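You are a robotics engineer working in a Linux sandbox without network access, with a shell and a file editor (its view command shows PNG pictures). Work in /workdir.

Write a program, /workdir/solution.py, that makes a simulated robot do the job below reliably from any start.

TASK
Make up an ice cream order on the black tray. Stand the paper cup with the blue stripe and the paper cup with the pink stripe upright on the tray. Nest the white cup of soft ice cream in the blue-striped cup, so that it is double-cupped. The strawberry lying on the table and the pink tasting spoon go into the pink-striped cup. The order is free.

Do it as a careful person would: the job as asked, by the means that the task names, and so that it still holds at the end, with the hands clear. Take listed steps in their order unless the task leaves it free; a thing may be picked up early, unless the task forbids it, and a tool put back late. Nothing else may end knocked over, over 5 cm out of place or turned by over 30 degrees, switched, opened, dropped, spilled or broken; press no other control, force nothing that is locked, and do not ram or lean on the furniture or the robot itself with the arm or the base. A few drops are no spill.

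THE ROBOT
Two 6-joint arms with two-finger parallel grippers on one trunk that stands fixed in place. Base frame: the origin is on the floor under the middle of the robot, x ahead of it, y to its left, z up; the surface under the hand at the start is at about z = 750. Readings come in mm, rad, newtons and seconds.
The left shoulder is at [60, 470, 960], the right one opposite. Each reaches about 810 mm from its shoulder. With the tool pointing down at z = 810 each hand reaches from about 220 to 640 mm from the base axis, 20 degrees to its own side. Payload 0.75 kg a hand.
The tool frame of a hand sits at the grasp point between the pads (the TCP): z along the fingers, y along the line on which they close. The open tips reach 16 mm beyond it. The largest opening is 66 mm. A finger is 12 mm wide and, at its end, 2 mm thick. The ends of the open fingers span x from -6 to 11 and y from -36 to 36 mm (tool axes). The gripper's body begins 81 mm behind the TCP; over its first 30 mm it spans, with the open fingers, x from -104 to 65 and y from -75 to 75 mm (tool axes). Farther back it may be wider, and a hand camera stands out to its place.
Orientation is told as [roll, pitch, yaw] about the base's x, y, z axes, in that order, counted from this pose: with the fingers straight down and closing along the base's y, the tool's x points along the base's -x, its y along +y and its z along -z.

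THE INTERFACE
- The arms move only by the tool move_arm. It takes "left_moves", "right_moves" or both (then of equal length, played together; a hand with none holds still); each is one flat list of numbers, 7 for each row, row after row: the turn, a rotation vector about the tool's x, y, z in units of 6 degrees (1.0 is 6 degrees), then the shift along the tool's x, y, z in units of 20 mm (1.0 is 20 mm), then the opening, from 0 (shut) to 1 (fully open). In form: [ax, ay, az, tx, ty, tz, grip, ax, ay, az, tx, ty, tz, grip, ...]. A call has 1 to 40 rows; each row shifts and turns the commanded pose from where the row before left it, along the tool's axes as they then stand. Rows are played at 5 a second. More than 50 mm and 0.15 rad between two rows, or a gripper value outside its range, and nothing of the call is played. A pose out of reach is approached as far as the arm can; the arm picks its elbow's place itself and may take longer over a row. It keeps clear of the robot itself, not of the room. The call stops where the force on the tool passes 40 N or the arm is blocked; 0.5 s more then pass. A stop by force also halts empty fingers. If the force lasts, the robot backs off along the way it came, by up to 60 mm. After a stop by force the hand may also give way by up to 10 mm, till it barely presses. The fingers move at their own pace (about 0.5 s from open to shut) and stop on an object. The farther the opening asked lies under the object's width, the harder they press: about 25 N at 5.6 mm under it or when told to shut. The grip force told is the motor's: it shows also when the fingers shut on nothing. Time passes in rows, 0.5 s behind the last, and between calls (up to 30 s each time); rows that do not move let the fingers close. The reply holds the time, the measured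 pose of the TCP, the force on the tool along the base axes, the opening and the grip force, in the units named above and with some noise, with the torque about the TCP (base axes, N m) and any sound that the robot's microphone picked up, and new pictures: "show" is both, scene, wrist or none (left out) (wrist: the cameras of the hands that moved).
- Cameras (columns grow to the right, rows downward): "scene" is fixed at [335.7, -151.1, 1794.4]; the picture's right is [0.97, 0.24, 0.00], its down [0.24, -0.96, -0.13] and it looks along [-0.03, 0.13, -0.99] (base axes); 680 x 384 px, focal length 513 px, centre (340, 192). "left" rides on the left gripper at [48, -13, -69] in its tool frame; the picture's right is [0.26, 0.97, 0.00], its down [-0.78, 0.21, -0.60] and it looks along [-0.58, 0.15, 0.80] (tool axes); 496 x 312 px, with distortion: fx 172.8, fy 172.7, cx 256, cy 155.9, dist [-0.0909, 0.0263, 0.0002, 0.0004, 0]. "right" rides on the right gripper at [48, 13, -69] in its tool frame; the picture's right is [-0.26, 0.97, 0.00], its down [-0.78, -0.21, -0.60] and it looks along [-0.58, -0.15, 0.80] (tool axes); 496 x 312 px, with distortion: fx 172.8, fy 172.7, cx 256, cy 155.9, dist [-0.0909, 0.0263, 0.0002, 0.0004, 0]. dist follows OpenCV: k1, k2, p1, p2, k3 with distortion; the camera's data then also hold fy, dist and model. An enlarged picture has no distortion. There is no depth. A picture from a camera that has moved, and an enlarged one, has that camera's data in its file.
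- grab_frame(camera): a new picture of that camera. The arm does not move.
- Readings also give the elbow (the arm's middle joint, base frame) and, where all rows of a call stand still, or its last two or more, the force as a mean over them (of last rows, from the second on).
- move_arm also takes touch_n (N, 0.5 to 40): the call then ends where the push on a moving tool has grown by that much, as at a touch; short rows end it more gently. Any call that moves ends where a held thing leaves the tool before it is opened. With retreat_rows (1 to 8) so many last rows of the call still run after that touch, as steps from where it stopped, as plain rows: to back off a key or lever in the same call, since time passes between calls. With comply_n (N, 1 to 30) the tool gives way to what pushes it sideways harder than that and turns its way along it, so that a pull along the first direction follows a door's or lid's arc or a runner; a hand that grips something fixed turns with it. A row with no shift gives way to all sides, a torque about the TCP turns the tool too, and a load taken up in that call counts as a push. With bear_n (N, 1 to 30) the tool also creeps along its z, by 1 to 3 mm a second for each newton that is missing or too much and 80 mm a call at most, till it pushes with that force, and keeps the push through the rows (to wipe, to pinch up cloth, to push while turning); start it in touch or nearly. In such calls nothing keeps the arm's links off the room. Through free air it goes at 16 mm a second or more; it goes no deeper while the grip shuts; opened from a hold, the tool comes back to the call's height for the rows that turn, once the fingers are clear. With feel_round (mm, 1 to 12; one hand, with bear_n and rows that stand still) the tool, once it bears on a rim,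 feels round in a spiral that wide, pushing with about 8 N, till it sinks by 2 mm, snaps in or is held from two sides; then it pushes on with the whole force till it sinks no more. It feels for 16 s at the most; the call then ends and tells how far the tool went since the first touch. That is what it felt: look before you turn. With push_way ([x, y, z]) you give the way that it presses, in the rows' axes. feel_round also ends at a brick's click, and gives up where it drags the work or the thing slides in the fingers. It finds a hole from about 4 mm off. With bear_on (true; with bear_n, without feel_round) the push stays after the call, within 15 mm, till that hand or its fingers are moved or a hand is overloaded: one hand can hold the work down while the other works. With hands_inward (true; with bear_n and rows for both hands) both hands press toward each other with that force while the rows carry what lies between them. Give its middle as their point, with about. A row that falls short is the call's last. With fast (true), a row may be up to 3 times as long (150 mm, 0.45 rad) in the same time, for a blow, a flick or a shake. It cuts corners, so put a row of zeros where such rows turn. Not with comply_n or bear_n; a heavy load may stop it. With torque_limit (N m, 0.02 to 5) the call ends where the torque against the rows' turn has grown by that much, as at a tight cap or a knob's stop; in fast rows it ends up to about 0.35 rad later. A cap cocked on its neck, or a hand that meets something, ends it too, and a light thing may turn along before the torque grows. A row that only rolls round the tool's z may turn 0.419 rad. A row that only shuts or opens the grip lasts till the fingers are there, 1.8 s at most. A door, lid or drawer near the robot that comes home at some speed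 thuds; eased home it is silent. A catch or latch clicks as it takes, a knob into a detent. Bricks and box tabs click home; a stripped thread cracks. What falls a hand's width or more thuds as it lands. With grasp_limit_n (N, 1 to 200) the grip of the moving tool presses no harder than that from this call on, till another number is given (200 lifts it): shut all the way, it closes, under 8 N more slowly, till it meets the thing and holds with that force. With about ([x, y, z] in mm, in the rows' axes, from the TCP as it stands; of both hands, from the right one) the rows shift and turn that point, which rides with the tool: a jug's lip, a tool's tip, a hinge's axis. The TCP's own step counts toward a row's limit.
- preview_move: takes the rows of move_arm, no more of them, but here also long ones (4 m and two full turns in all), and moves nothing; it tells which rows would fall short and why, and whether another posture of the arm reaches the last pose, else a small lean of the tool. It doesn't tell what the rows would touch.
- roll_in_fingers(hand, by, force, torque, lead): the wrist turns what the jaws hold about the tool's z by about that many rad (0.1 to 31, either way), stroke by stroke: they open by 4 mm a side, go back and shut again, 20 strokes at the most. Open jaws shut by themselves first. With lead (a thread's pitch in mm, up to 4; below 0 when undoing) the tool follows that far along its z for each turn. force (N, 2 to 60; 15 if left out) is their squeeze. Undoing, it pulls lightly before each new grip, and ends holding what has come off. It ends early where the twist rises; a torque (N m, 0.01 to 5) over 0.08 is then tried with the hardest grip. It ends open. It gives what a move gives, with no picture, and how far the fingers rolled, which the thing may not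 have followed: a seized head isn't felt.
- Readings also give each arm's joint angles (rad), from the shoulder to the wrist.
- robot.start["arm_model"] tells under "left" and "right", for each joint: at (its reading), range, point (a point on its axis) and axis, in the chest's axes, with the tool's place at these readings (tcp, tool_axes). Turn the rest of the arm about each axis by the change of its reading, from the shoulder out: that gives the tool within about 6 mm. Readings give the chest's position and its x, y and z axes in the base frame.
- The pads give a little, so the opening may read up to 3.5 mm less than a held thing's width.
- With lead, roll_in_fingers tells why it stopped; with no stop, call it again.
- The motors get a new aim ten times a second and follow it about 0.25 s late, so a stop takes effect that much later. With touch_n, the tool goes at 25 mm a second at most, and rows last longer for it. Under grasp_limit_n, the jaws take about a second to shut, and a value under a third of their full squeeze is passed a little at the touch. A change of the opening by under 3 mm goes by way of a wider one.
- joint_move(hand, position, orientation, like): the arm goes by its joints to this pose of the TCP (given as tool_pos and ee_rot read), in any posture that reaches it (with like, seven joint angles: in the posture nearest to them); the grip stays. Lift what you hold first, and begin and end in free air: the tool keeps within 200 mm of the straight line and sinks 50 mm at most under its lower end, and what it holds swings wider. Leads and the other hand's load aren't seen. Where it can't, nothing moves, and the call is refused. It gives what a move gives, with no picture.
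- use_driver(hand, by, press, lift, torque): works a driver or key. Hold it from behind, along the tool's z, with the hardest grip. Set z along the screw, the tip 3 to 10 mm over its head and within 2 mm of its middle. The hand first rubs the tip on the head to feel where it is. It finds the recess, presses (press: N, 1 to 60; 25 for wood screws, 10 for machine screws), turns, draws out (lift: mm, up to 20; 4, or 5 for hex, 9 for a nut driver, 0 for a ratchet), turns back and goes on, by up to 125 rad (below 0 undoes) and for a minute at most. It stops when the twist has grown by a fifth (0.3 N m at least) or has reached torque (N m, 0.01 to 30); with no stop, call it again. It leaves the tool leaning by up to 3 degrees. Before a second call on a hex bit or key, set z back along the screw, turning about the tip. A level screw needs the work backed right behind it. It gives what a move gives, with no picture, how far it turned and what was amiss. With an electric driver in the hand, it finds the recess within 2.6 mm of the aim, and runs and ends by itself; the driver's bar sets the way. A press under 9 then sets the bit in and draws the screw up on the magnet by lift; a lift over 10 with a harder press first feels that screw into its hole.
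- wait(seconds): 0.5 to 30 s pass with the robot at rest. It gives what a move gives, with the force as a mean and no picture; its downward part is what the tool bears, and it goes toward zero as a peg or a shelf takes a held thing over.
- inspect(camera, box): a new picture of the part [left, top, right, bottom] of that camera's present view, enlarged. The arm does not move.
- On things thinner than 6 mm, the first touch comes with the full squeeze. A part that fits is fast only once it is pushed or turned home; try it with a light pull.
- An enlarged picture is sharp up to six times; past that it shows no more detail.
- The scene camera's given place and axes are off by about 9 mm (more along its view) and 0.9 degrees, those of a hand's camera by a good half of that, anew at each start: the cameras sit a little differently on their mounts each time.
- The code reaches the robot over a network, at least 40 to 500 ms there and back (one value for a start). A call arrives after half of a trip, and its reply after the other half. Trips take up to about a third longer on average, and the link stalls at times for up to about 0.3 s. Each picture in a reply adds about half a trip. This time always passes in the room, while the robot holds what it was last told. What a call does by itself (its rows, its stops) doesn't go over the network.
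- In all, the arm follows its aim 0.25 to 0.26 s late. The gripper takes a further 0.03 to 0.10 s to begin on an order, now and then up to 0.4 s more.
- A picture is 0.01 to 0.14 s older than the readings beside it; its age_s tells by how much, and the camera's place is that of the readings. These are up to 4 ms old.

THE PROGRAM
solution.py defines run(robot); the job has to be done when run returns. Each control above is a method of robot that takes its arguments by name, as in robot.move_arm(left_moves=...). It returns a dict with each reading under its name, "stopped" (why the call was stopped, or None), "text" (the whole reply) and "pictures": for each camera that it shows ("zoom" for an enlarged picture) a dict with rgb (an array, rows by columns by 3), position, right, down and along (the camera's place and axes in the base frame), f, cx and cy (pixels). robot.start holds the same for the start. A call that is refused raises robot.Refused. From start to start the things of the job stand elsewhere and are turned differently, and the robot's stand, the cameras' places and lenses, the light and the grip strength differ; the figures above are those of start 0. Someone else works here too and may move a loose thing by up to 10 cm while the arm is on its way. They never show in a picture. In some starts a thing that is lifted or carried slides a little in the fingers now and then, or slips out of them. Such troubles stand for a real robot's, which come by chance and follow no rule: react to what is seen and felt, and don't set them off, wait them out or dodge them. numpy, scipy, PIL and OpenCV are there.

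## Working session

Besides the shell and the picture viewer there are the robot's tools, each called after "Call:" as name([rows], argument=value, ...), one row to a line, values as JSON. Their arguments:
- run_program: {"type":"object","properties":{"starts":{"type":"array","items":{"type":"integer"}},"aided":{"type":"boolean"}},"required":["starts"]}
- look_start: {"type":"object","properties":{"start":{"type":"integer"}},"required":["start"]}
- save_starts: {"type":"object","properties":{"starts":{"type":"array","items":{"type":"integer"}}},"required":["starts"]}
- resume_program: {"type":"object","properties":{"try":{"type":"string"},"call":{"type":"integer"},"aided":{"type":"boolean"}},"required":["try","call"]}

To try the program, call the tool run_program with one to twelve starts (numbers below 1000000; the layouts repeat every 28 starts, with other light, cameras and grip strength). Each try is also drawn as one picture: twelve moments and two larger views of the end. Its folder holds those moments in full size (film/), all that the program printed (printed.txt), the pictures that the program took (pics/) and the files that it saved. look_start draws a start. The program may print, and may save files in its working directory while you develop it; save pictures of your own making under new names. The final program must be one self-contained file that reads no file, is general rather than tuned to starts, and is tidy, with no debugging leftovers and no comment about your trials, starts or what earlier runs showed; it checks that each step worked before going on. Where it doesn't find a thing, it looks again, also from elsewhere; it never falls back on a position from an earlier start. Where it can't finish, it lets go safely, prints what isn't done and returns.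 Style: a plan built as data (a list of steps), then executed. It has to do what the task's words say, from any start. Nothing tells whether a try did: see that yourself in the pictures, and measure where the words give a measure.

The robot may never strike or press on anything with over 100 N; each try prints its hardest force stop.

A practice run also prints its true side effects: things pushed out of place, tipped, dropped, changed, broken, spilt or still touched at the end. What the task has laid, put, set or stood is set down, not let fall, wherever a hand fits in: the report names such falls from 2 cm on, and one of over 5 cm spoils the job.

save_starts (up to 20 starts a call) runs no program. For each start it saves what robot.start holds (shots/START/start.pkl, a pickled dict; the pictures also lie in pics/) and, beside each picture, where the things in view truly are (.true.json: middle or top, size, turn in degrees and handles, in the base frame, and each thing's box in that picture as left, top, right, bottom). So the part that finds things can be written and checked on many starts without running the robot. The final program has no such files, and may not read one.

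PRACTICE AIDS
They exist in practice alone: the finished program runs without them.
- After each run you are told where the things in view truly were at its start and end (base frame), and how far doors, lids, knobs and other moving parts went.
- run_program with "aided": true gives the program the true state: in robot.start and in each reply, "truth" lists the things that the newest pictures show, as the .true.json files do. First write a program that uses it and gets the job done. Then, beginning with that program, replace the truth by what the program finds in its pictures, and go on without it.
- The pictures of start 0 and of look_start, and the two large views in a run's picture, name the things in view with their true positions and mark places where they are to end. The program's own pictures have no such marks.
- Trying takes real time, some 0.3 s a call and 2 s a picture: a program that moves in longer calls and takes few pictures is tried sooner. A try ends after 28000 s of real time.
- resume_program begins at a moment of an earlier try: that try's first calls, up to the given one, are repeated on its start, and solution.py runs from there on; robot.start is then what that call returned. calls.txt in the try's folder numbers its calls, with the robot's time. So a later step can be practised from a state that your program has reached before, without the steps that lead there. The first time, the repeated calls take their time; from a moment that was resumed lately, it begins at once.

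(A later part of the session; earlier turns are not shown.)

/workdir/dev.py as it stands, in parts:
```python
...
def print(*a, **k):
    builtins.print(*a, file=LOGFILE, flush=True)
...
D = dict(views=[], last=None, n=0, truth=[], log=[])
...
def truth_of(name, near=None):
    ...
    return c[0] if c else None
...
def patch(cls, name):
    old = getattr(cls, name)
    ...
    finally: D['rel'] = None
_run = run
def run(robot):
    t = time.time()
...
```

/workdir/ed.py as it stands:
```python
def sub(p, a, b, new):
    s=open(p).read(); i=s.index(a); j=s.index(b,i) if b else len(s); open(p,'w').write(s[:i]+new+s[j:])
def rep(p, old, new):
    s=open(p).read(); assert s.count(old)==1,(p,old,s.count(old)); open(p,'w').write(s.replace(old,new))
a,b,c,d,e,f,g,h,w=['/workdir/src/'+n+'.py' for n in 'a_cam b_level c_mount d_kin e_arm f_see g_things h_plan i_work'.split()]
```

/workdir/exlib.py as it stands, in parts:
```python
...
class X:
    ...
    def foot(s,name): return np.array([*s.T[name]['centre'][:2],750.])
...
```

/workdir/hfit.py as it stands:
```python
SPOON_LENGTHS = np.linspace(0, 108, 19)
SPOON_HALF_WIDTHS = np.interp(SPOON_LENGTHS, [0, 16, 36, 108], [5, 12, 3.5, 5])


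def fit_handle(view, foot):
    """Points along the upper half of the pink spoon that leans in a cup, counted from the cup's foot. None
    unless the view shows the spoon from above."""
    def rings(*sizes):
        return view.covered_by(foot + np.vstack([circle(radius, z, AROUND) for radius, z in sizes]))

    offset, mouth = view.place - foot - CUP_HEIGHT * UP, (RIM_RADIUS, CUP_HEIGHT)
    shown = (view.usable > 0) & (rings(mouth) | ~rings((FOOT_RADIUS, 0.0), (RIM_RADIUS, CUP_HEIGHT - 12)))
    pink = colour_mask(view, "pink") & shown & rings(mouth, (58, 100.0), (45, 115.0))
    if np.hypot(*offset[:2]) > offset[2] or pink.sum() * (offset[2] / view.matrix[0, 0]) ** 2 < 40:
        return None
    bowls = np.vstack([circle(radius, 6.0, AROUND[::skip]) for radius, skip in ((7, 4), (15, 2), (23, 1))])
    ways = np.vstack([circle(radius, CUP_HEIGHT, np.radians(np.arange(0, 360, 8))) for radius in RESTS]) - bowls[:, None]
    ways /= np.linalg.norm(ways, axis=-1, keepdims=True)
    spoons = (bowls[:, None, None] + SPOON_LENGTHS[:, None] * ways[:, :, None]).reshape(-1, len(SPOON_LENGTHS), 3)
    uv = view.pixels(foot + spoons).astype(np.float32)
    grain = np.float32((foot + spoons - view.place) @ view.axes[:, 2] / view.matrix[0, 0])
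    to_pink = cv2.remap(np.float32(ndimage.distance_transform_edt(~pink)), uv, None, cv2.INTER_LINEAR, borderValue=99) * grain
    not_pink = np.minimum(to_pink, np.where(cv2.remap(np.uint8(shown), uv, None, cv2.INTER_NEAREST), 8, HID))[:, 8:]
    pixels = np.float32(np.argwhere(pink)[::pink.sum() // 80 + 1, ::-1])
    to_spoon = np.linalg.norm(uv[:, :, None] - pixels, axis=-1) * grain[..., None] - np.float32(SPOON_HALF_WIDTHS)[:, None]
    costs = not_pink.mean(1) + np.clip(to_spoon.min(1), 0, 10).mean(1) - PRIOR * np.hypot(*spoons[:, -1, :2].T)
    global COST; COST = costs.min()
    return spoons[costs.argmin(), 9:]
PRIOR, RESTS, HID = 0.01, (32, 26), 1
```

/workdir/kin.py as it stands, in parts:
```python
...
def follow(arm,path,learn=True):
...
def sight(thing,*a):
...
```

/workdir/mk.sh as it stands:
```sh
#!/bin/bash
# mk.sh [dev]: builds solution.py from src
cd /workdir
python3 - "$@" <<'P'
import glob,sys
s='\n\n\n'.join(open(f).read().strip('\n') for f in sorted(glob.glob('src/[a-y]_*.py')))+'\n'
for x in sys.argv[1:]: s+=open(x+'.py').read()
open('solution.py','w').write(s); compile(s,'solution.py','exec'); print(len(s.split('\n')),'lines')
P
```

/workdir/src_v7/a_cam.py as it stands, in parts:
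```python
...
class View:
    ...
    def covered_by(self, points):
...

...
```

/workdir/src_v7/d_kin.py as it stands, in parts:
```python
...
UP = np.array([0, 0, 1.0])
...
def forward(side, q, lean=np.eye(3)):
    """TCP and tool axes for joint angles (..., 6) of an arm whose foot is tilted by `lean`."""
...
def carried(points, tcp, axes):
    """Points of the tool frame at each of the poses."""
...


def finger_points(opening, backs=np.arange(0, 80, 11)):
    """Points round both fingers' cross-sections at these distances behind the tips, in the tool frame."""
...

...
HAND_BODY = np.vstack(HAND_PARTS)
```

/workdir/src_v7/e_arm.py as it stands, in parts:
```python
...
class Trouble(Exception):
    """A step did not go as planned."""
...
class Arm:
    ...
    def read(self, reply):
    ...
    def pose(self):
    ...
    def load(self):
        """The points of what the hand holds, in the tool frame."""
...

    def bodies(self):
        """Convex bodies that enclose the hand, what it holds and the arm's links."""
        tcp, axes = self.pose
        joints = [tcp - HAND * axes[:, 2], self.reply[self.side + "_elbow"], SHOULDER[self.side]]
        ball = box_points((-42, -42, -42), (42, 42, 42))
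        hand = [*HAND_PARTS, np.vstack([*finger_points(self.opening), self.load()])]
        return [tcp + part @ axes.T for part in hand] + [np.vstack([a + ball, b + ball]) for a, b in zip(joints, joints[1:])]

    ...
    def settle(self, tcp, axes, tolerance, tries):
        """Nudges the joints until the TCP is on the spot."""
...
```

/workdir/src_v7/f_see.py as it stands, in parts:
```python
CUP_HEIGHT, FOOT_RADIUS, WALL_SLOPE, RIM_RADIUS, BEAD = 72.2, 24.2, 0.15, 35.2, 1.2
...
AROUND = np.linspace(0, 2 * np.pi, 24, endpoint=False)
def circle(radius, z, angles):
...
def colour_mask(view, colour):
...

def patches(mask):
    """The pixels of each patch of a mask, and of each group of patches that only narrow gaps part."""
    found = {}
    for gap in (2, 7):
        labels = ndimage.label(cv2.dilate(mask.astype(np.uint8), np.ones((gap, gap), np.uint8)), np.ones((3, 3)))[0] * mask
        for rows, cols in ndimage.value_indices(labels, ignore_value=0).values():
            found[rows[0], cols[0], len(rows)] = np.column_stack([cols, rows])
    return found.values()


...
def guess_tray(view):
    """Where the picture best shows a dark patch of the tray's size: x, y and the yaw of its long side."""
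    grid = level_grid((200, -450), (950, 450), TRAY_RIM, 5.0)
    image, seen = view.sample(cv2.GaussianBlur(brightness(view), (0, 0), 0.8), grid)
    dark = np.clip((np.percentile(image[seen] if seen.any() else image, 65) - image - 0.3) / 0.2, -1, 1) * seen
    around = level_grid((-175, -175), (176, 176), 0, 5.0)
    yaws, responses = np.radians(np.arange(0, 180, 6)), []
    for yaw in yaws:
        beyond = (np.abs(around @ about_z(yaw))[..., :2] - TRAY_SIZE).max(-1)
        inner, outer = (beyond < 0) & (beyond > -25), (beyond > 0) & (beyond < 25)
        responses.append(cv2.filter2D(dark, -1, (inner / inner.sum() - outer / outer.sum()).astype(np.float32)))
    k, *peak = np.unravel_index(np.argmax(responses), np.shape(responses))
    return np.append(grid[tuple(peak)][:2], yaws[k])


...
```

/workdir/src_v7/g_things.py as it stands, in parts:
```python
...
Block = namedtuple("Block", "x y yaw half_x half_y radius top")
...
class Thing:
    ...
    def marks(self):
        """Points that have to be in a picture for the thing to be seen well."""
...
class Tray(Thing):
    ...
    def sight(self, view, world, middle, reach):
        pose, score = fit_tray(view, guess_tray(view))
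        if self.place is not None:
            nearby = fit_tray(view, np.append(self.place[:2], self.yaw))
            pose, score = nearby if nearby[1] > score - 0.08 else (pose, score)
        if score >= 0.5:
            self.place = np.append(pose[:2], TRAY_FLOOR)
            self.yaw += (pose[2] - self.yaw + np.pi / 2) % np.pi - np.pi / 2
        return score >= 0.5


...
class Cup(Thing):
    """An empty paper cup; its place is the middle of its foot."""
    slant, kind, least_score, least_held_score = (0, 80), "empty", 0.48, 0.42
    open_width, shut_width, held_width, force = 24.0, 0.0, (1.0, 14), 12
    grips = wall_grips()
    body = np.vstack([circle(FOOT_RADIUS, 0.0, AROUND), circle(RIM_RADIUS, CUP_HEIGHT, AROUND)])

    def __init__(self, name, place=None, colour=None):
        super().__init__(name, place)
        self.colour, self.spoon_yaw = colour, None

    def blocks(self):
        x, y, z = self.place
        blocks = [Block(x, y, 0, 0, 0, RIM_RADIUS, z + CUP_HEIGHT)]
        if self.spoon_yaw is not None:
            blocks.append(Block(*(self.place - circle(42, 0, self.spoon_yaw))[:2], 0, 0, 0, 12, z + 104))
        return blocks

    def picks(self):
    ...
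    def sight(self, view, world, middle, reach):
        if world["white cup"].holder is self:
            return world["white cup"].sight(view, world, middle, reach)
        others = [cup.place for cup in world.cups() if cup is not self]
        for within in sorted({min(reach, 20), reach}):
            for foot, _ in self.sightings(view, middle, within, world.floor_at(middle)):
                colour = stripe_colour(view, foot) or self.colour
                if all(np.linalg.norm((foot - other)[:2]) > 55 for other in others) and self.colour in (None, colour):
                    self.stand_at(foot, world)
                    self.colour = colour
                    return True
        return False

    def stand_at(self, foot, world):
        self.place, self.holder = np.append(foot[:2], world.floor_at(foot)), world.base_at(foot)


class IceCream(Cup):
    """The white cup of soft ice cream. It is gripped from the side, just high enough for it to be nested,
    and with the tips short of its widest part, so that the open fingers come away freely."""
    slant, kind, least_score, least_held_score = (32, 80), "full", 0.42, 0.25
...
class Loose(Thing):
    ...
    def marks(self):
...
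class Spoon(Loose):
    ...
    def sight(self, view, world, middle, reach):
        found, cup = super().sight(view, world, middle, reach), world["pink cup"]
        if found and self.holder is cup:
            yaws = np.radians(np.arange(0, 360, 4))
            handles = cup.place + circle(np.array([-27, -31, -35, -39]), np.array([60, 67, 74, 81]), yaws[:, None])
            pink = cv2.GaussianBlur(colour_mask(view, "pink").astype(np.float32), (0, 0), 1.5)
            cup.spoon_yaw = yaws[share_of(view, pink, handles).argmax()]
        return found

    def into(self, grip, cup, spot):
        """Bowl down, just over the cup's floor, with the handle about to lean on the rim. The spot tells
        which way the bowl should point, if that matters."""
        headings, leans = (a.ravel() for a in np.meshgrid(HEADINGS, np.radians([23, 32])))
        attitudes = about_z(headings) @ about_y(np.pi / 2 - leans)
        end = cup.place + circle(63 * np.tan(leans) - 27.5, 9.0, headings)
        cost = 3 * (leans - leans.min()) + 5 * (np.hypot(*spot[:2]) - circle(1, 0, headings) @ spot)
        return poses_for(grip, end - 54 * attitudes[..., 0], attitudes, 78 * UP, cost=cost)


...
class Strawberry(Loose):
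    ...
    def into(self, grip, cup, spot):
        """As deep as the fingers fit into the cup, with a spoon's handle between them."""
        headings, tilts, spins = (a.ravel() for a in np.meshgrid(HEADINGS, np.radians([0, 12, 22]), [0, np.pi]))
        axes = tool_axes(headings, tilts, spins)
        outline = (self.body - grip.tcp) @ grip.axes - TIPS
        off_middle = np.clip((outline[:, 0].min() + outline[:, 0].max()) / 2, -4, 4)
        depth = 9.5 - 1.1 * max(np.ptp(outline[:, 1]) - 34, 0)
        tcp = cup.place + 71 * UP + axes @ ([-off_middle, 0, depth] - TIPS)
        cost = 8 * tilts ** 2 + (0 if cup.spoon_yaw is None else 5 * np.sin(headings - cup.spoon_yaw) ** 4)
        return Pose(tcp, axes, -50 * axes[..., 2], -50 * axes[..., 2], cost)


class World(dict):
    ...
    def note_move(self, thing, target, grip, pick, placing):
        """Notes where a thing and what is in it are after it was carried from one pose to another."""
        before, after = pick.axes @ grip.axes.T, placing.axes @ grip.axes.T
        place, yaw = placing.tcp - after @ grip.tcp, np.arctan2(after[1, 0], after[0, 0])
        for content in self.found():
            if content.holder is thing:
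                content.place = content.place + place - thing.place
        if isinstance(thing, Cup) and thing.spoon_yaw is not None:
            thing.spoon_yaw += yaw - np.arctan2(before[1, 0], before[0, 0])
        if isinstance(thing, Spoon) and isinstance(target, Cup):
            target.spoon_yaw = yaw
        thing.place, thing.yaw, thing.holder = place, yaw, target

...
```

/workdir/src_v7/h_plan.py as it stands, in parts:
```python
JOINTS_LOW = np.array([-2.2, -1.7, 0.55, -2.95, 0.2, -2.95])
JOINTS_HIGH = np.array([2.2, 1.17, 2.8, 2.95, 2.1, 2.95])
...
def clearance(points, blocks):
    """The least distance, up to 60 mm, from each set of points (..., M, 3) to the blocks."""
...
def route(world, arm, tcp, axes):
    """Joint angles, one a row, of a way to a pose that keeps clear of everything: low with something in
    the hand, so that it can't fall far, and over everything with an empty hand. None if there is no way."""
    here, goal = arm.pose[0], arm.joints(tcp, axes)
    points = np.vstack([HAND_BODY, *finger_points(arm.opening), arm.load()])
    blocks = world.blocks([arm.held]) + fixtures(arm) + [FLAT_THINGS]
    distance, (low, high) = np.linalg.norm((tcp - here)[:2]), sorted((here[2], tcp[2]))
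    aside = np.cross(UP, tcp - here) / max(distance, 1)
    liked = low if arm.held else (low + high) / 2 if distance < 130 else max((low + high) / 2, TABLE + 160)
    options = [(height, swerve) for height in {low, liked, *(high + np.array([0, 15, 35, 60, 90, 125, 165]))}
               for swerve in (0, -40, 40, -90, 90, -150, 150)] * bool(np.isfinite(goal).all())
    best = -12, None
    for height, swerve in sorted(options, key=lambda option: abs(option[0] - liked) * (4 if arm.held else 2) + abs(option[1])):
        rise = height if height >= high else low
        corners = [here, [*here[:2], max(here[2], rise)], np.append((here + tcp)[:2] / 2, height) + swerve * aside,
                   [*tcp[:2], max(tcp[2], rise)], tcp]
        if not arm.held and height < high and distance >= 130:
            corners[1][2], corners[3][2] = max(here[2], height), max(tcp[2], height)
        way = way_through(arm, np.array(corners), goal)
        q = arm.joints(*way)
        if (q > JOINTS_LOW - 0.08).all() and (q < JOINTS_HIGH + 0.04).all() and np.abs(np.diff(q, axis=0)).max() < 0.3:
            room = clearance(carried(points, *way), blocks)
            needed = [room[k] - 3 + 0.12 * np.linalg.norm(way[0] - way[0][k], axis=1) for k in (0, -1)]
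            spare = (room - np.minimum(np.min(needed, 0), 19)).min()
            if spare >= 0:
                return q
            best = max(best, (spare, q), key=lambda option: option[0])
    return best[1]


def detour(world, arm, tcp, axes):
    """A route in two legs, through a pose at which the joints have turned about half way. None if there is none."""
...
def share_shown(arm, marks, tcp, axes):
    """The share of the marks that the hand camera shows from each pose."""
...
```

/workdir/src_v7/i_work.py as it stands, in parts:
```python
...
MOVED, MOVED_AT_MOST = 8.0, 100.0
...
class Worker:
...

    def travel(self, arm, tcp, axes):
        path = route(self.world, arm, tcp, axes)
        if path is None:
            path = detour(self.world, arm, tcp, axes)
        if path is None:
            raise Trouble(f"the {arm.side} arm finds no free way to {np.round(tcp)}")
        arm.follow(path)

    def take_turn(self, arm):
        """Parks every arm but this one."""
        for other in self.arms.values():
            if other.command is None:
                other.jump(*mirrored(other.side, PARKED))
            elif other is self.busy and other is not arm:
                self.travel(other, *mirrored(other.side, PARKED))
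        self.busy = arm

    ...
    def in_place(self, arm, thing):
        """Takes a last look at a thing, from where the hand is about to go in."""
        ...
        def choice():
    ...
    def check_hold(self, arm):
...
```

View /workdir/t.png

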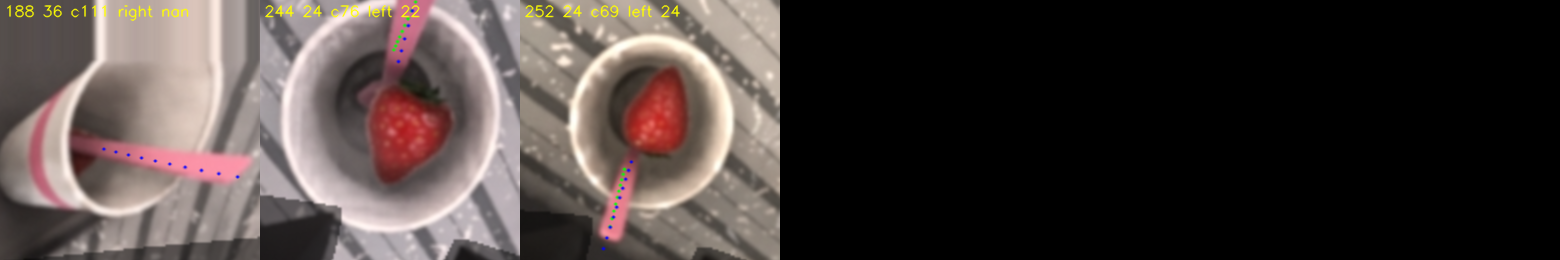

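```bash
cd /workdir; cat > p8.py <<'E'
from ed import *
# tray
rep(f,'''    dark = np.clip((np.percentile(image[seen] if seen.any() else image, 65) - image - 0.3) / 0.2, -1, 1) * seen
''','''    unstriped = cv2.morphologyEx(image, cv2.MORPH_CLOSE, np.ones((1, 5), np.uint8))
    dark = np.clip((np.percentile(image[seen] if seen.any() else image, 65) - unstriped - 0.3) / 0.2, -1, 1) * seen
''')
rep(g,'''        if score >= 0.5:
''','''        if score >= 0.58:
''')
rep(g,'return score >= 0.5\n','return score >= 0.58\n')
# handle
rep(f,'''def patches(mask):''','''SPOON_LENGTHS = np.linspace(0, 108, 19)
SPOON_HALF_WIDTHS = np.interp(SPOON_LENGTHS, [0, 16, 36, 108], [5, 12, 3.5, 5]).astype(np.float32)


def fit_handle(view, foot):
    """Points along the upper half of the pink spoon that leans in a cup, counted from the cup's foot. None
    if the view doesn't show the spoon."""
    def rings(*sizes):
        return view.covered_by(foot + np.vstack([circle(radius, z, AROUND) for radius, z in sizes]))

    mouth = RIM_RADIUS, CUP_HEIGHT
    shown = (view.usable > 0) & (rings(mouth) | ~rings((FOOT_RADIUS, 0.0), (RIM_RADIUS, CUP_HEIGHT - 12)))
    pink = colour_mask(view, "pink") & shown & rings(mouth, (58, 100.0), (45, 115.0))
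    if pink.sum() * (np.linalg.norm(foot + CUP_HEIGHT * UP - view.place) / view.matrix[0, 0]) ** 2 < 40:
        return None
    bowls = np.vstack([circle(radius, 6.0, AROUND[::skip]) for radius, skip in ((7, 4), (15, 2), (23, 1))])
    ways = np.vstack([circle(radius, CUP_HEIGHT, np.radians(np.arange(0, 360, 8))) for radius in (32, 26)]) - bowls[:, None]
    ways /= np.linalg.norm(ways, axis=-1, keepdims=True)
    spoons = (bowls[:, None, None] + SPOON_LENGTHS[:, None] * ways[:, :, None]).reshape(-1, len(SPOON_LENGTHS), 3)
    uv = view.pixels(foot + spoons).astype(np.float32)
    grain = np.float32(np.abs((foot + spoons - view.place) @ view.axes[:, 2]) / view.matrix[0, 0])
    to_pink = cv2.remap(np.float32(ndimage.distance_transform_edt(~pink)), uv, None, cv2.INTER_LINEAR, borderValue=99) * grain
    to_pink = np.minimum(to_pink, np.where(cv2.remap(np.uint8(shown), uv, None, cv2.INTER_NEAREST), 8, 2))
    pixels = np.float32(np.argwhere(pink)[::pink.sum() // 80 + 1, ::-1])
    to_spoon = np.linalg.norm(uv[:, :, None] - pixels, axis=-1) * grain[..., None] - SPOON_HALF_WIDTHS[:, None]
    costs = to_pink[:, 8:].mean(1) + np.clip(to_spoon.min(1), 0, 10).mean(1) - 0.03 * np.hypot(*spoons[:, -1, :2].T)
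    return spoons[costs.argmin(), 9:]


def patches(mask):''')
rep(g,'''    """An empty paper cup; its place is the middle of its foot."""
    slant, kind, least_score, least_held_score = (0, 80), "empty", 0.48, 0.42
''','''    """An empty paper cup; its place is the middle of its foot. `handle` are points, counted from there,
    along the handle of a spoon that leans in it."""
    kind, least_score, least_held_score = "empty", 0.48, 0.42
''')
rep(g,'''        self.colour, self.spoon_yaw = colour, None

    def blocks(self):
        x, y, z = self.place
        blocks = [Block(x, y, 0, 0, 0, RIM_RADIUS, z + CUP_HEIGHT)]
        if self.spoon_yaw is not None:
            blocks.append(Block(*(self.place - circle(42, 0, self.spoon_yaw))[:2], 0, 0, 0, 12, z + 104))
        return blocks
''','''        self.colour, self.handle = colour, None

    @property
    def slant(self):
        return (0, 80) if self.handle is None else (0, 32)

    def blocks(self):
        x, y, z = self.place
        blocks = [Block(x, y, 0, 0, 0, RIM_RADIUS, z + CUP_HEIGHT)]
        if self.handle is not None:
            blocks.append(Block(*(self.place + self.handle[-3])[:2], 0, 0, 0, 13, z + self.handle[-1, 2] + 3))
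        return blocks
''')
rep(g,'''        if self.spoon_yaw is not None:
            handle = self.place + circle(np.linspace(-14, -50, 7), np.linspace(40, 104, 7), self.spoon_yaw)
            apart = carried(finger_points(self.open_width).reshape(-1, 3), poses.tcp, poses.axes)[..., None, :] - handle
''','''        if self.handle is not None:
            fingers = carried(finger_points(self.open_width).reshape(-1, 3), poses.tcp, poses.axes)
            apart = fingers[..., None, :] - self.place - self.handle
''')
rep(g,'''                    self.colour = colour
                    return True
        return False
''','''                    self.colour = colour
                    if world["spoon"].holder is self:
                        self.note_handle(view)
                    return True
        return False

    def note_handle(self, view):
        """The spoon may swing round whenever the cup is moved or something is put into it."""
        handle = fit_handle(view, self.place)
        self.handle = self.handle if handle is None else handle
''')
sub(g,'''        found, cup = super().sight(view, world, middle, reach), world["pink cup"]''','''    def into(self, grip, cup, spot):
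        """Bowl down''','''        found = super().sight(view, world, middle, reach)
        if found and isinstance(self.holder, Cup):
            self.holder.note_handle(view)
        return found

''')
rep(g,'''        cost = 8 * tilts ** 2 + (0 if cup.spoon_yaw is None else 5 * np.sin(headings - cup.spoon_yaw) ** 4)
''','''        cost = 8 * tilts ** 2 + (0 if cup.handle is None else 5 * np.sin(headings - np.arctan2(*cup.handle[5, 1::-1])) ** 4)
''')
rep(g,'''        if isinstance(thing, Cup) and thing.spoon_yaw is not None:
            thing.spoon_yaw += yaw - np.arctan2(before[1, 0], before[0, 0])
        if isinstance(thing, Spoon) and isinstance(target, Cup):
            target.spoon_yaw = yaw
''','''        if isinstance(thing, Cup) and thing.handle is not None:
            thing.handle = thing.handle @ before @ after.T
        if isinstance(thing, Spoon) and isinstance(target, Cup):
            target.handle = circle(np.linspace(-25, -49, 10), np.linspace(53, 100, 10), yaw)
''')
# route from a posture outside the usual ranges
rep(h,'''    best = -12, None
''','''    lowest, highest = np.minimum(JOINTS_LOW - 0.08, arm.q - 0.03), np.maximum(JOINTS_HIGH + 0.04, arm.q + 0.03)
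    best = -12, None
''')
rep(h,'if (q > JOINTS_LOW - 0.08).all() and (q < JOINTS_HIGH + 0.04).all() and','if (q > lowest).all() and (q < highest).all() and')
rep(h,'''    points = np.vstack([HAND_BODY, *finger_points(arm.opening), arm.load()])
''','''    points = arm.hand()
''')
rep(e,'''    def bodies(self):''','''    def hand(self):
        """The points of the hand and what it holds, in the tool frame."""
        return np.vstack([HAND_BODY, *finger_points(self.opening), self.load()])

    def bodies(self):''')
# watching on the way
rep(w,'''    def travel(self, arm, tcp, axes):
        path = route(self.world, arm, tcp, axes)
        if path is None:
            path = detour(self.world, arm, tcp, axes)
        if path is None:
            raise Trouble(f"the {arm.side} arm finds no free way to {np.round(tcp)}")
        arm.follow(path)
''','''    def way_to(self, arm, tcp, axes):
        path = route(self.world, arm, tcp, axes)
        if path is None:
            path = detour(self.world, arm, tcp, axes)
        if path is None:
            raise Trouble(f"the {arm.side} arm finds no free way to {np.round(tcp)}")
        return path

    def travel(self, arm, tcp, axes):
        arm.follow(self.way_to(arm, tcp, axes))

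    def approach(self, arm, thing, tcp, axes):
        """Travels to a pose near a thing. Where the hand could meet the thing if that had been moved, it goes
        row by row with a look before each. It stops, and tells so by False, if the thing has left its place."""
        path = self.way_to(arm, tcp, axes)
        places, turned = forward(arm.side, path, arm.lean)
        anywhere = [block._replace(radius=block.radius + MOVED_AT_MOST) for block in thing.blocks()]
        exposed = clearance(carried(arm.hand(), places + arm.shift, turned), anywhere) < 8
        for number, leg in enumerate(np.split(path, np.nonzero(exposed)[0])):
            if number and share_shown(arm, thing.marks(), arm.pose[0][None], arm.pose[1]) > 0.6 and not self.in_place(arm, thing):
                return False
            if len(leg):
                arm.follow(leg)
        arm.settle(tcp, axes, 3, 2)
        return True
''')
E
python3 p8.py; grep -n "spoon_yaw" src/*.py *.py | grep -v "^clean\|^sol\|^p8" | cut -c1-120; sed -n '/def close_in/,/def go_out/p' src/i_work.py; cat kin.py sim.py | head -150
```

```text
mock3.py:9:            if cup.spoon_yaw is not None:
mock3.py:10:                tip=c.pose.tcp+c.pose.axes@TIPS-cup.place; x+=f" h{abs((np.degrees(np.arctan2(tip[1],tip[0])
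t1.py:3:w['pink cup'].spoon_yaw=1.2
    def close_in(self, arm, thing, choose):
        """Goes in to the pose at a thing that `choose` finds best. It looks on the way, chooses anew if its load
        has slid, and goes back to look again if the last look doesn't show the thing in its place."""
        def choice():
            result = choose()
            if result.cost == np.inf:
                raise Trouble(f"the {arm.side} hand can't get at the {thing.name}")
            return result, result.pose

        for attempt in range(4):
            before, holder, unmoved = thing.place, thing.holder, False
            if isinstance(thing, (Cup, Loose)):
                _, pose = choice()
                if not (self.look_at(arm, thing, pose.tcp + pose.way_in, pose.axes) and thing.holder is holder):
                    raise Trouble(f"the {thing.name} is no longer where it was")
                unmoved = attempt and np.linalg.norm(thing.place - before) < MOVED
            for _ in range(3):
                (best, pose), grip = choice(), arm.grip
                self.travel(arm, pose.tcp + pose.way_in, pose.axes)
                arm.settle(pose.tcp + pose.way_in, pose.axes, 3, 2)
                self.check_hold(arm)
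                if arm.grip is grip:
                    break
            aimed_at = thing.place
            if self.in_place(arm, thing) or unmoved:
                pose = pose._replace(tcp=pose.tcp + thing.place - aimed_at)
                self.way_back = pose.tcp + pose.way_in, pose.axes
                arm.settle(*self.way_back, 3, 2)
                arm.line(pose.tcp, pose.axes, 9)
                arm.settle(pose.tcp, pose.axes, 1.5, 3)
                return best._replace(pose=pose)
        raise Trouble(f"the {thing.name} can't be seen in its place")

    def go_out(self, arm, pose):
# kinematic dry runs of whole jobs: kin.py first last [srcdir]
import pickle,glob,sys,json,time,numpy as np
np.set_printoptions(precision=2,suppress=True,linewidth=200)
SRC=sys.argv[3] if len(sys.argv)>3 else 'src'
exec('\n'.join(open(f).read() for f in sorted(glob.glob(SRC+'/[a-y]_*.py'))))
class R: start=pickle.load(open('shots/0/start.pkl','rb'))
N={'blue cup':'blue striped paper cup','pink cup':'pink striped paper cup','white cup':'small white ice cream cup','strawberry':'strawberry','tray':'serving tray','spoon':'tasting spoon'}
def layout(k):
    T=[]
    for f in glob.glob(f'shots/{k}/pics/*.true.json'): T+=json.load(open(f))['things']
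    out={}
    for n,t in N.items():
        c=[x for x in T if x['name']==t]
        if n=='spoon': c.sort(key=lambda x:x['centre'][0])
        out[n]=(np.array(c[0]['centre'],float),np.radians(c[0]['yaw']))
    return out
EV=[]; S=dict(rows=0)
def follow(arm,path,learn=True):
    S['rows']+=len(path); arm.read_q=path[-1]-arm.offsets
    if arm.held and isinstance(arm.held,Cup): S['high']=max(S.get('high',0),(forward(arm.side,path)[0][:,2]-(arm.grip.tcp[2])-TABLE).max())
Arm.follow=follow
Arm.settle=lambda *a:None
def jump(arm,tcp,axes): arm.read_q=arm.joints(tcp,axes); arm.command=(tcp,axes)
Arm.jump=jump
def fingers(arm,width,*a,**k): arm.width=width; arm.opening=max(width,S['w'] if k.get('grasp_limit_n') else 0)
Arm.fingers=fingers; Arm.open_to=fingers
def pinch(arm,*a,**k): arm.opening=8
Arm.pinch_up=pinch
Arm.holds=lambda arm:True
Arm.look=lambda *a:None
def sight(thing,*a):
    if S['move']==thing.name and thing.holder is S['W']['table'] and S['rng'].random()<0.5:
        for _ in range(20):
            p=thing.place+circle(S['rng'].uniform(30,100),0,S['rng'].uniform(0,7))
            if p[0]>225 and clearance((p+circle(55 if thing.name=='spoon' else 38,0.,AROUND))[None]*[1,1,0]+TABLE*UP,S['W'].blocks([thing]))>3:
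                old=thing.place; thing.place=p; S['move']=None
                for c in S['W'].values():
                    if c.holder is thing: c.place=c.place+p-old
                break
    return True
for c in (Tray,Cup,IceCream,Loose,Spoon): c.sight=sight; c.shows_in_place=lambda *a:True
IceCream.release=lambda t,arm,target:arm.open_to(66)
Worker.scene=lambda w:None
Worker.glance=lambda w,but:None
def survey(w):
    w.take_turn(None); w.world=S['W']
    for arm in w.arms.values():
        w.take_turn(arm); w.travel(arm,*mirrored(arm.side,OVERLOOKS[0]))
        for cup in (w.world['pink cup'],w.world['blue cup']):
            if 0<=-SIGN[arm.side]*cup.place[1]<480: w.look_at(arm,cup,*arm.pose,slant=(40,56))
Worker.survey=survey
_la=Worker.look_at
def look_at(w,arm,thing,*a,**k):
    r=_la(w,arm,thing,*a,**k)
    if not r: EV.append(f'no view of {thing.name} in {thing.holder.name} held {arm.held and arm.held.name}')
    return r
Worker.look_at=look_at
_co=Worker.carry_out
def carry_out(w,step):
    S['w']={'white cup':61,'strawberry':32,'spoon':8}.get(step.thing,2); S['steps']+=1; return _co(w,step)
Worker.carry_out=carry_out
import builtins
def print(*a): EV.append(' '.join(map(str,a)))
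def setup(seed):
    rng=np.random.default_rng(seed); L=layout(seed%28); w=World()
    S.clear(); S.update(rng=rng,W=w,rows=0,steps=0,move=rng.choice(['spoon','strawberry','pink cup','blue cup','white cup',None,None,None]))
    for n,(c,yaw) in L.items():
        t=w[n]; c=c+np.append(rng.normal(0,3,2),0)
        if n=='tray': t.place=np.append(c[:2],TRAY_FLOOR); t.yaw=yaw+np.pi/2
    for n,(c,yaw) in L.items():
        t=w[n]; c=c+np.append(rng.normal(0,3,2),0)
        if n!='tray': t.place=np.append(c[:2],TABLE+t.height); t.yaw=yaw; t.holder=w['table']
    return w
_init=Arm.__init__
def init(arm,robot,side):
    _init(arm,robot,side); arm.shift=np.append(S['rng'].normal(0,4,2),0)
Arm.__init__=init
if __name__=='__main__':
  for seed in (range(int(sys.argv[1]),int(sys.argv[2])) if ',' not in sys.argv[1] else map(int,sys.argv[1].strip(',').split(','))):
    EV.clear(); w=setup(seed); t=time.time()
    try: run(R)
    except Exception as e: EV.append('CRASH '+repr(e))
    short=list(dict.fromkeys(EV))
    builtins.print(seed,'OK ' if not jobs_left(w) else 'FAIL',f"{time.time()-t:.0f}s rows {S['rows']} steps {S['steps']} high {S.get('high',0):.0f}",' | '.join(short)[:420],flush=True)
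import pickle,glob,sys,numpy as np
np.set_printoptions(precision=2,suppress=True,linewidth=200)
exec('\n'.join(open(f).read() for f in sorted(glob.glob('src/[a-y]_*.py'))))
class R: start=pickle.load(open(sorted(glob.glob('/workdir/shots/*/start.pkl'))[0],'rb'))
def mkworld(pos):
    w=World()
    w['tray'].place=np.array([*pos['tray'][:2],TRAY_FLOOR]); w['tray'].yaw=pos['tray'][2]
    for n in('pink cup','blue cup','white cup'): w[n].stand_at(np.array([*pos[n],0.]),w)
    return w
```

```bash
cd /workdir; cat > p9.py <<'E'
from ed import *
sub(w,'    def approach(self','    def take_turn(','''    def approach(self, arm, thing, tcp, axes, watch):
        """Travels to a pose near a thing. Where the hand could meet the thing if that had been moved, it goes
        row by row with a look before each. It stops, and returns False, if the thing has left its place."""
        path = self.way_to(arm, tcp, axes)
        places, turned = forward(arm.side, np.vstack([arm.q, path]), arm.lean)
        anywhere = [block._replace(radius=block.radius + MOVED_AT_MOST) for block in thing.blocks() if watch]
        exposed = (clearance(carried(arm.hand(), places + arm.shift, turned), anywhere)[1:] < 8) & (np.diff(places[:, 2]) < 6)
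        done = 0
        for row in np.nonzero(exposed)[0]:
            if row and share_shown(arm, thing.marks(), places[row:row + 1] + arm.shift, turned[row]) > 0.6:
                arm.follow(path[done:row])
                done = row
                if not self.in_place(arm, thing):
                    return False
        arm.follow(path[done:])
        arm.settle(tcp, axes, 3, 2)
        return True

''')
rep(w,'''        has slid, and goes back to look again if the last look doesn't show the thing in its place."""''',
'''        has slid, and goes back to look again if a look doesn't show the thing in its place. Where the thing
        turns out not to have moved, that look is not trusted a second time."""''')
rep(w,'''        for attempt in range(4):
            before, holder''','''        arrived = True
        for attempt in range(4):
            before, holder''')
rep(w,'''                (best, pose), grip = choice(), arm.grip
                self.travel(arm, pose.tcp + pose.way_in, pose.axes)
                arm.settle(pose.tcp + pose.way_in, pose.axes, 3, 2)
                self.check_hold(arm)
                if arm.grip is grip:
                    break
            aimed_at = thing.place
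            if self.in_place(arm, thing) or unmoved:
''','''                (best, pose), grip, aimed_at = choice(), arm.grip, thing.place
                arrived = self.approach(arm, thing, pose.tcp + pose.way_in, pose.axes, watch=arrived or not unmoved)
                self.check_hold(arm)
                if arm.grip is grip or not arrived:
                    break
            if arrived and (self.in_place(arm, thing) or unmoved):
''')
E
python3 p9.py; ./mk.sh
python3 - <<'E'
import re
s=open('/workdir/kin.py').read()
s=s.replace("Arm.look=lambda *a:None","def _look(*a): S['looks']=S.get('looks',0)+1\nArm.look=_look")
s=s.replace("steps {S['steps']} high","looks {S.get('looks')} steps {S['steps']} high")
open('/workdir/kin.py','w').write(s)
E
export OMP_NUM_THREADS=1; (python3 kin.py 0 28 > k8a.txt &  python3 kin.py 0 28 src_v7 > k7a.txt; wait); paste -d'\n' k7a.txt k8a.txt | cut -c1-200
```

```text
1857 lines
0 OK  4s rows 709 looks 25 steps 5 high 107 
0 OK  4s rows 711 looks 35 steps 5 high 107 
1 OK  10s rows 645 looks 25 steps 5 high 120 
1 OK  10s rows 645 looks 36 steps 5 high 120 
2 OK  3s rows 671 looks 25 steps 5 high 107 
2 OK  3s rows 671 looks 44 steps 5 high 107 
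3 OK  7s rows 689 looks 25 steps 5 high 107 
3 OK  8s rows 688 looks 39 steps 5 high 107 
4 OK  7s rows 691 looks 25 steps 5 high 107 
4 OK  7s rows 691 looks 45 steps 5 high 107 
5 OK  4s rows 649 looks 25 steps 5 high 107 
5 OK  4s rows 649 looks 38 steps 5 high 107 
6 OK  3s rows 693 looks 25 steps 5 high 107 
6 OK  3s rows 693 looks 39 steps 5 high 107 
7 OK  11s rows 722 looks 28 steps 6 high 107 
7 OK  12s rows 749 looks 49 steps 6 high 107 
8 OK  4s rows 678 looks 25 steps 5 high 107 
8 OK  3s rows 678 looks 37 steps 5 high 107 
9 OK  75s rows 747 looks 28 steps 6 high 107 
9 OK  77s rows 755 looks 44 steps 6 high 107 
10 OK  3s rows 745 looks 28 steps 6 high 107 
10 OK  4s rows 744 looks 46 steps 6 high 107 
11 OK  6s rows 691 looks 25 steps 5 high 107 
11 OK  6s rows 689 looks 50 steps 5 high 127 
12 OK  3s rows 682 looks 25 steps 5 high 107 
12 OK  3s rows 682 looks 36 steps 5 high 107 
13 OK  3s rows 661 looks 25 steps 5 high 120 
13 OK  3s rows 660 looks 40 steps 5 high 120 
14 OK  3s rows 686 looks 25 steps 5 high 107 
14 OK  3s rows 682 looks 40 steps 5 high 107 
15 OK  7s rows 668 looks 25 steps 5 high 107 
15 OK  7s rows 679 looks 40 steps 5 high 107 
16 OK  3s rows 699 looks 25 steps 5 high 107 
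16 OK  3s rows 699 looks 42 steps 5 high 107 
17 OK  7s rows 702 looks 25 steps 5 high 127 
17 OK  7s rows 704 looks 35 steps 5 high 127 
18 OK  10s rows 866 looks 28 steps 6 high 107 
18 OK  10s rows 824 looks 43 steps 6 high 107 
19 OK  6s rows 674 looks 25 steps 5 high 107 
19 OK  6s rows 674 looks 35 steps 5 high 107 
20 OK  9s rows 699 looks 25 steps 5 high 107 
20 OK  9s rows 712 looks 41 steps 5 high 107 
21 OK  6s rows 782 looks 25 steps 5 high 107 
21 OK  6s rows 782 looks 39 steps 5 high 107 
22 OK  9s rows 641 looks 25 steps 5 high 107 
22 OK  9s rows 663 looks 41 steps 5 high 107 
23 OK  10s rows 645 looks 25 steps 5 high 107 
23 OK  10s rows 645 looks 40 steps 5 high 107 
24 OK  7s rows 754 looks 25 steps 5 high 107 
24 OK  7s rows 754 looks 35 steps 5 high 107 
25 OK  3s rows 657 looks 25 steps 5 high 107 
25 OK  3s rows 657 looks 37 steps 5 high 107 
26 OK  8s rows 695 looks 25 steps 5 high 107 
26 OK  8s rows 695 looks 37 steps 5 high 107 
27 OK  3s rows 674 looks 25 steps 5 high 178 
27 OK  3s rows 674 looks 40 steps 5 high 178 
```

```bash
cd /workdir; python3 - <<'E'
s=open('dev.py').read()
s=s.replace("_run = run\n","""@patch(Cup, 'note_handle')
def _(old, cup, view):
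    before = cup.handle; old(cup, view); t = truth_of('spoon', cup.place)
    if cup.handle is not None and t: print(f"      handle end {cup.handle[-1]} {'KEPT' if before is cup.handle else ''} was {None if before is None else before[-1]} middle err {(cup.place + cup.handle[0] - t['centre'])}")
@patch(Worker, 'approach')
def _(old, w, arm, thing, *a, **k):
    n = len(D['views']); r = old(w, arm, thing, *a, **k); print(f"    approach {thing.name}: {r} looks {len(D['views']) - n} {k}"); return r
_run = run
""")
open('dev.py','w').write(s)
E
./mk.sh dev; cat sm.sh; rm -f runs/0[0-2]*/log.pkl
```

```text
1998 lines
#!/bin/bash
# short digest of a run's log
for r in "$@"; do echo "=== $r"; grep -v "look at tcp.*corr [^|]*$\|scene, offset\|tray: found\|in place .*True\|cup: found\|spoon: found\|strawberry: found" $(ls runs/$r*/log.txt 2>/dev/null || ls runs/$r*/printed.txt) | cut -c1-${W:-175} | sed 's/; the commanded pose is now.*//; s/move_arm stopped in //'; done
```

Call:
run_program(starts=[400146,400291,400001,310,311,312], aided=true)

```text
start 400146: the program ran to its end; ended at 318 s after 193 calls; force stops 0; side effects: none; picture: runs/056_start400146/film.png
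truly, at the start (base frame, mm): blue striped paper cup middle [337.0, -53.0, 786.0], turned -100.0 degrees; serving tray middle [611.0, -50.0, 758.0], turned 0.0 degrees; small white ice cream cup middle [299.0, -246.0, 804.0], turned 62.0 degrees; pink striped paper cup middle [428.0, 241.0, 786.0], turned 75.0 degrees; strawberry middle [659.0, 173.0, 765.0], turned -32.0 degrees; tasting spoon middle [287.0, 114.0, 752.0], turned -102.0 degrees; marker pen middle [500.0, -270.0, 759.0], turned -85.0 degrees; data lead plug middle [578.0, -315.0, 753.0], turned -165.0 degrees
truly, at the end (base frame, mm): blue striped paper cup middle [584.0, -120.0, 790.0], turned 160.0 degrees; serving tray middle [611.0, -50.0, 758.0], turned 0.0 degrees; small white ice cream cup middle [584.0, -120.0, 833.0], turned 152.0 degrees; pink striped paper cup middle [585.0, 28.0, 790.0], turned 177.0 degrees; strawberry middle [591.0, 30.0, 776.0], turned 172.0 degrees; tasting spoon middle [591.0, 16.0, 804.0], turned 160.0 degrees; sundae bowl middle [290.0, -620.0, 773.0], turned -90.0 degrees; paper cup middle [505.0, 590.0, 786.0], turned -40.0 degrees; kitchen scale tare button middle [464.0, -695.0, 769.0], slid to -0.0 (shut 0.0, open 2.0); sundae bowl middle [290.0, -755.0, 773.0], turned -90.0 degrees; paper cup middle [510.0, 690.0, 786.0], turned -90.0 degrees; kitchen scale middle [550.0, -640.0, 759.0], turned -90.0 degrees; marker pen middle [500.0, -270.0, 759.0], turned -85.0 degrees; green striped paper cup middle [615.0, 590.0, 786.0], turned 160.0 degrees; data lead plug middle [606.0, -502.0, 753.0], turned -140.0 degrees; tasting spoon middle [621.0, 453.0, 752.0], turned -89.0 degrees
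truly, parts that move: kitchen scale tare button slides from 0 (shut) to 2 (open) mm: -0 at the start, -0 to -0 on the way, -0 at the end; dial turns from 0 (shut) to 355 (open) degrees: 0 at the start, 0 to 0 on the way, 0 at the end
wall 625 calls 193

start 400291: the program ran to its end; ended at 406 s after 195 calls; force stops 0; side effects: none; picture: runs/056_start400291/film.png
truly, at the start (base frame, mm): blue striped paper cup middle [269.0, -112.0, 786.0], turned 49.0 degrees; serving tray middle [440.0, -80.0, 758.0], turned 0.0 degrees; small white ice cream cup middle [236.0, -359.0, 804.0], turned 33.0 degrees; pink striped paper cup middle [341.0, 196.0, 786.0], turned 147.0 degrees; strawberry middle [579.0, -6.0, 765.0], turned -35.0 degrees; tasting spoon middle [272.0, 35.0, 752.0], turned 117.0 degrees; marker pen middle [450.0, -320.0, 759.0], turned -85.0 degrees; tasting spoon middle [571.0, 403.0, 752.0], turned -89.0 degrees
truly, at the end (base frame, mm): blue striped paper cup middle [440.0, -156.0, 790.0], turned 15.0 degrees; serving tray middle [440.0, -80.0, 758.0], turned 0.0 degrees; small white ice cream cup middle [440.0, -156.0, 834.0], turned -9.0 degrees; pink striped paper cup middle [445.0, -4.0, 790.0], turned -2.0 degrees; strawberry middle [441.0, -14.0, 775.0], turned 67.0 degrees; tasting spoon middle [441.0, -12.0, 803.0], turned 63.0 degrees; paper cup middle [455.0, 540.0, 786.0], turned -40.0 degrees; sundae bowl middle [240.0, -670.0, 773.0], turned -90.0 degrees; paper cup middle [460.0, 640.0, 786.0], turned -90.0 degrees; marker pen middle [450.0, -320.0, 759.0], turned -85.0 degrees; green striped paper cup middle [565.0, 540.0, 786.0], turned 160.0 degrees; kitchen scale tare button middle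 [414.0, -745.0, 769.0], slid to -0.0 (shut 0.0, open 2.0); data lead plug middle [556.0, -552.0, 753.0], turned -140.0 degrees; data lead plug middle [528.0, -365.0, 753.0], turned -165.0 degrees; kitchen scale middle [500.0, -690.0, 759.0], turned -90.0 degrees; paper cup middle [570.0, 640.0, 786.0], turned 110.0 degrees
truly, parts that move: kitchen scale tare button slides from 0 (shut) to 2 (open) mm: -0 at the start, -0 to -0 on the way, -0 at the end
wall 746 calls 195

start 400001: the program ran to its end; ended at 349 s after 206 calls; force stops 0; side effects: none; picture: runs/056_start400001/film.png
truly, at the start (base frame, mm): blue striped paper cup middle [267.0, -168.0, 786.0], turned -24.0 degrees; serving tray middle [473.0, 42.0, 758.0], turned -1.0 degrees; small white ice cream cup middle [304.0, -275.0, 804.0], turned 123.0 degrees; pink striped paper cup middle [328.0, 184.0, 786.0], turned -155.0 degrees; strawberry middle [582.0, 252.0, 765.0], turned 56.0 degrees; tasting spoon middle [349.0, -69.0, 752.0], turned 92.0 degrees; marker pen middle [500.0, -270.0, 759.0], turned -85.0 degrees; data lead plug middle [578.0, -315.0, 753.0], turned -165.0 degrees
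truly, at the end (base frame, mm): blue striped paper cup middle [480.0, -26.0, 790.0], turned -127.0 degrees; serving tray middle [473.0, 42.0, 758.0], turned -1.0 degrees; small white ice cream cup middle [480.0, -26.0, 831.0], turned -117.0 degrees; pink striped paper cup middle [471.0, 108.0, 790.0], turned 27.0 degrees; strawberry middle [471.0, 112.0, 773.0], turned -128.0 degrees; tasting spoon middle [466.0, 103.0, 811.0], turned -127.0 degrees; sundae bowl middle [290.0, -620.0, 773.0], turned -90.0 degrees; paper cup middle [505.0, 590.0, 786.0], turned -40.0 degrees; kitchen scale tare button middle [464.0, -695.0, 769.0], slid to -0.0 (shut 0.0, open 2.0); sundae bowl middle [290.0, -755.0, 773.0], turned -90.0 degrees; paper cup middle [510.0, 690.0, 786.0], turned -90.0 degrees; kitchen scale middle [550.0, -640.0, 759.0], turned -90.0 degrees; marker pen middle [500.0, -270.0, 759.0], turned -85.0 degrees; green striped paper cup middle [615.0, 590.0, 786.0], turned 160.0 degrees; data lead plug middle [606.0, -502.0, 753.0], turned -140.0 degrees; tasting spoon middle [621.0, 453.0, 752.0], turned -89.0 degrees
truly, parts that move: kitchen scale tare button slides from 0 (shut) to 2 (open) mm: -0 at the start, -0 to -0 on the way, -0 at the end; dial turns from 0 (shut) to 355 (open) degrees: 0 at the start, 0 to 0 on the way, 0 at the end
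Trying again: the spoon didn't end up where it should.
wall 684 calls 206

start 310: the program ran to its end; ended at 324 s after 189 calls; force stops 0; side effects: none; picture: runs/056_start310/film.png
truly, at the start (base frame, mm): blue striped paper cup middle [277.0, 23.0, 786.0], turned 98.0 degrees; serving tray middle [544.0, 45.0, 758.0], turned 93.0 degrees; small white ice cream cup middle [373.0, -123.0, 804.0], turned 119.0 degrees; pink striped paper cup middle [477.0, 257.0, 786.0], turned -18.0 degrees; strawberry middle [676.0, 197.0, 765.0], turned 136.0 degrees; tasting spoon middle [278.0, 189.0, 752.0], turned 80.0 degrees; marker pen middle [500.0, -170.0, 759.0], turned -85.0 degrees; data lead plug middle [578.0, -215.0, 753.0], turned -165.0 degrees
truly, at the end (base frame, mm): blue striped paper cup middle [470.0, 36.0, 790.0], turned 128.0 degrees; serving tray middle [544.0, 45.0, 758.0], turned 93.0 degrees; small white ice cream cup middle [470.0, 36.0, 833.0], turned 66.0 degrees; pink striped paper cup middle [586.0, 72.0, 790.0], turned -43.0 degrees; strawberry middle [590.0, 71.0, 773.0], turned 94.0 degrees; tasting spoon middle [575.0, 77.0, 803.0], turned -69.0 degrees; sundae bowl middle [290.0, -520.0, 773.0], turned -90.0 degrees; sundae bowl middle [290.0, -655.0, 773.0], turned -90.0 degrees; kitchen scale tare button middle [464.0, -595.0, 769.0], slid to -0.0 (shut 0.0, open 2.0); dial middle [480.0, -720.0, 798.0], turned to 0.0 degrees (shut 0.0, open 355.0); kitchen scale middle [550.0, -540.0, 759.0], turned -90.0 degrees; paper cup middle [505.0, 690.0, 786.0], turned -40.0 degrees; kitchen timer middle [480.0, -720.0, 767.0], turned -90.0 degrees; measuring jug middle [320.0, -860.0, 822.0], turned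 -70.0 degrees; tasting spoon middle [621.0, 553.0, 752.0], turned -89.0 degrees; data lead plug middle [606.0, -402.0, 753.0], turned -140.0 degrees
truly, parts that move: kitchen scale tare button slides from 0 (shut) to 2 (open) mm: -0 at the start, -0 to -0 on the way, -0 at the end; dial turns from 0 (shut) to 355 (open) degrees: 0 at the start, 0 to 0 on the way, 0 at the end
wall 647 calls 189

start 311: the program ran to its end; ended at 396 s after 198 calls; force stops 0; side effects: served cup tipped; picture: runs/056_start311/film.png
truly, at the start (base frame, mm): blue striped paper cup middle [269.0, -112.0, 786.0], turned 49.0 degrees; serving tray middle [440.0, -80.0, 758.0], turned 0.0 degrees; small white ice cream cup middle [236.0, -359.0, 804.0], turned 33.0 degrees; pink striped paper cup middle [341.0, 196.0, 786.0], turned 147.0 degrees; strawberry middle [579.0, -6.0, 765.0], turned -35.0 degrees; tasting spoon middle [272.0, 35.0, 752.0], turned 117.0 degrees; marker pen middle [450.0, -320.0, 759.0], turned -85.0 degrees
truly, at the end (base frame, mm): blue striped paper cup middle [440.0, -154.0, 790.0], turned 8.0 degrees; serving tray middle [440.0, -80.0, 758.0], turned 0.0 degrees; small white ice cream cup middle [224.0, -298.0, 781.0], turned 30.0 degrees; pink striped paper cup middle [439.0, -4.0, 790.0], turned -145.0 degrees; strawberry middle [441.0, 4.0, 774.0], turned -60.0 degrees; tasting spoon middle [459.0, -5.0, 807.0], turned -126.0 degrees; paper cup middle [455.0, 540.0, 786.0], turned -40.0 degrees; sundae bowl middle [240.0, -670.0, 773.0], turned -90.0 degrees; paper cup middle [460.0, 640.0, 786.0], turned -90.0 degrees; marker pen middle [450.0, -320.0, 759.0], turned -85.0 degrees; green striped paper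 cup middle [565.0, 540.0, 786.0], turned 160.0 degrees; kitchen scale tare button middle [414.0, -745.0, 769.0], slid to -0.0 (shut 0.0, open 2.0); kitchen scale middle [500.0, -690.0, 759.0], turned -90.0 degrees; data lead plug middle [556.0, -552.0, 753.0], turned -140.0 degrees; data lead plug middle [528.0, -365.0, 753.0], turned -165.0 degrees; paper cup middle [570.0, 640.0, 786.0], turned 110.0 degrees
truly, parts that move: kitchen scale tare button slides from 0 (shut) to 2 (open) mm: -0 at the start, -0 to -0 on the way, -0 at the end
Trying again: the white cup slipped from the right hand.
Not done: the white cup is not in its place (blue cup).
wall 768 calls 198

start 312: the program ran to its end; ended at 371 s after 194 calls; force stops 0; side effects: none; picture: runs/056_start312/film.png
truly, at the start (base frame, mm): blue striped paper cup middle [224.0, -154.0, 786.0], turned -30.0 degrees; serving tray middle [440.0, -80.0, 758.0], turned 0.0 degrees; small white ice cream cup middle [237.0, -297.0, 804.0], turned 56.0 degrees; pink striped paper cup middle [399.0, 130.0, 786.0], turned -102.0 degrees; strawberry middle [611.0, 49.0, 765.0], turned 138.0 degrees; tasting spoon middle [245.0, -27.0, 752.0], turned -73.0 degrees; marker pen middle [450.0, -320.0, 759.0], turned -85.0 degrees; data lead plug middle [528.0, -365.0, 753.0], turned -165.0 degrees
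truly, at the end (base frame, mm): blue striped paper cup middle [442.0, -156.0, 790.0], turned -70.0 degrees; serving tray middle [440.0, -80.0, 758.0], turned 0.0 degrees; small white ice cream cup middle [442.0, -156.0, 833.0], turned 117.0 degrees; pink striped paper cup middle [442.0, -4.0, 790.0], turned -16.0 degrees; strawberry middle [444.0, -3.0, 773.0], turned 175.0 degrees; tasting spoon middle [458.0, -14.0, 807.0], turned -164.0 degrees; paper cup middle [455.0, 540.0, 786.0], turned -40.0 degrees; sundae bowl middle [240.0, -670.0, 773.0], turned -90.0 degrees; paper cup middle [460.0, 640.0, 786.0], turned -90.0 degrees; green striped paper cup middle [565.0, 540.0, 786.0], turned 160.0 degrees; marker pen middle [450.0, -320.0, 759.0], turned -85.0 degrees; kitchen scale tare button middle [414.0, -745.0, 769.0], slid to -0.0 (shut 0.0, open 2.0); data lead plug middle [556.0, -552.0, 753.0], turned -140.0 degrees; kitchen scale middle [500.0, -690.0, 759.0], turned -90.0 degrees; data lead plug middle [528.0, -365.0, 753.0], turned -165.0 degrees; paper cup middle [570.0, 640.0, 786.0], turned 110.0 degrees
truly, parts that move: kitchen scale tare button slides from 0 (shut) to 2 (open) mm: -0 at the start, -0 to -0 on the way, -0 at the end
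wall 689 calls 194
```

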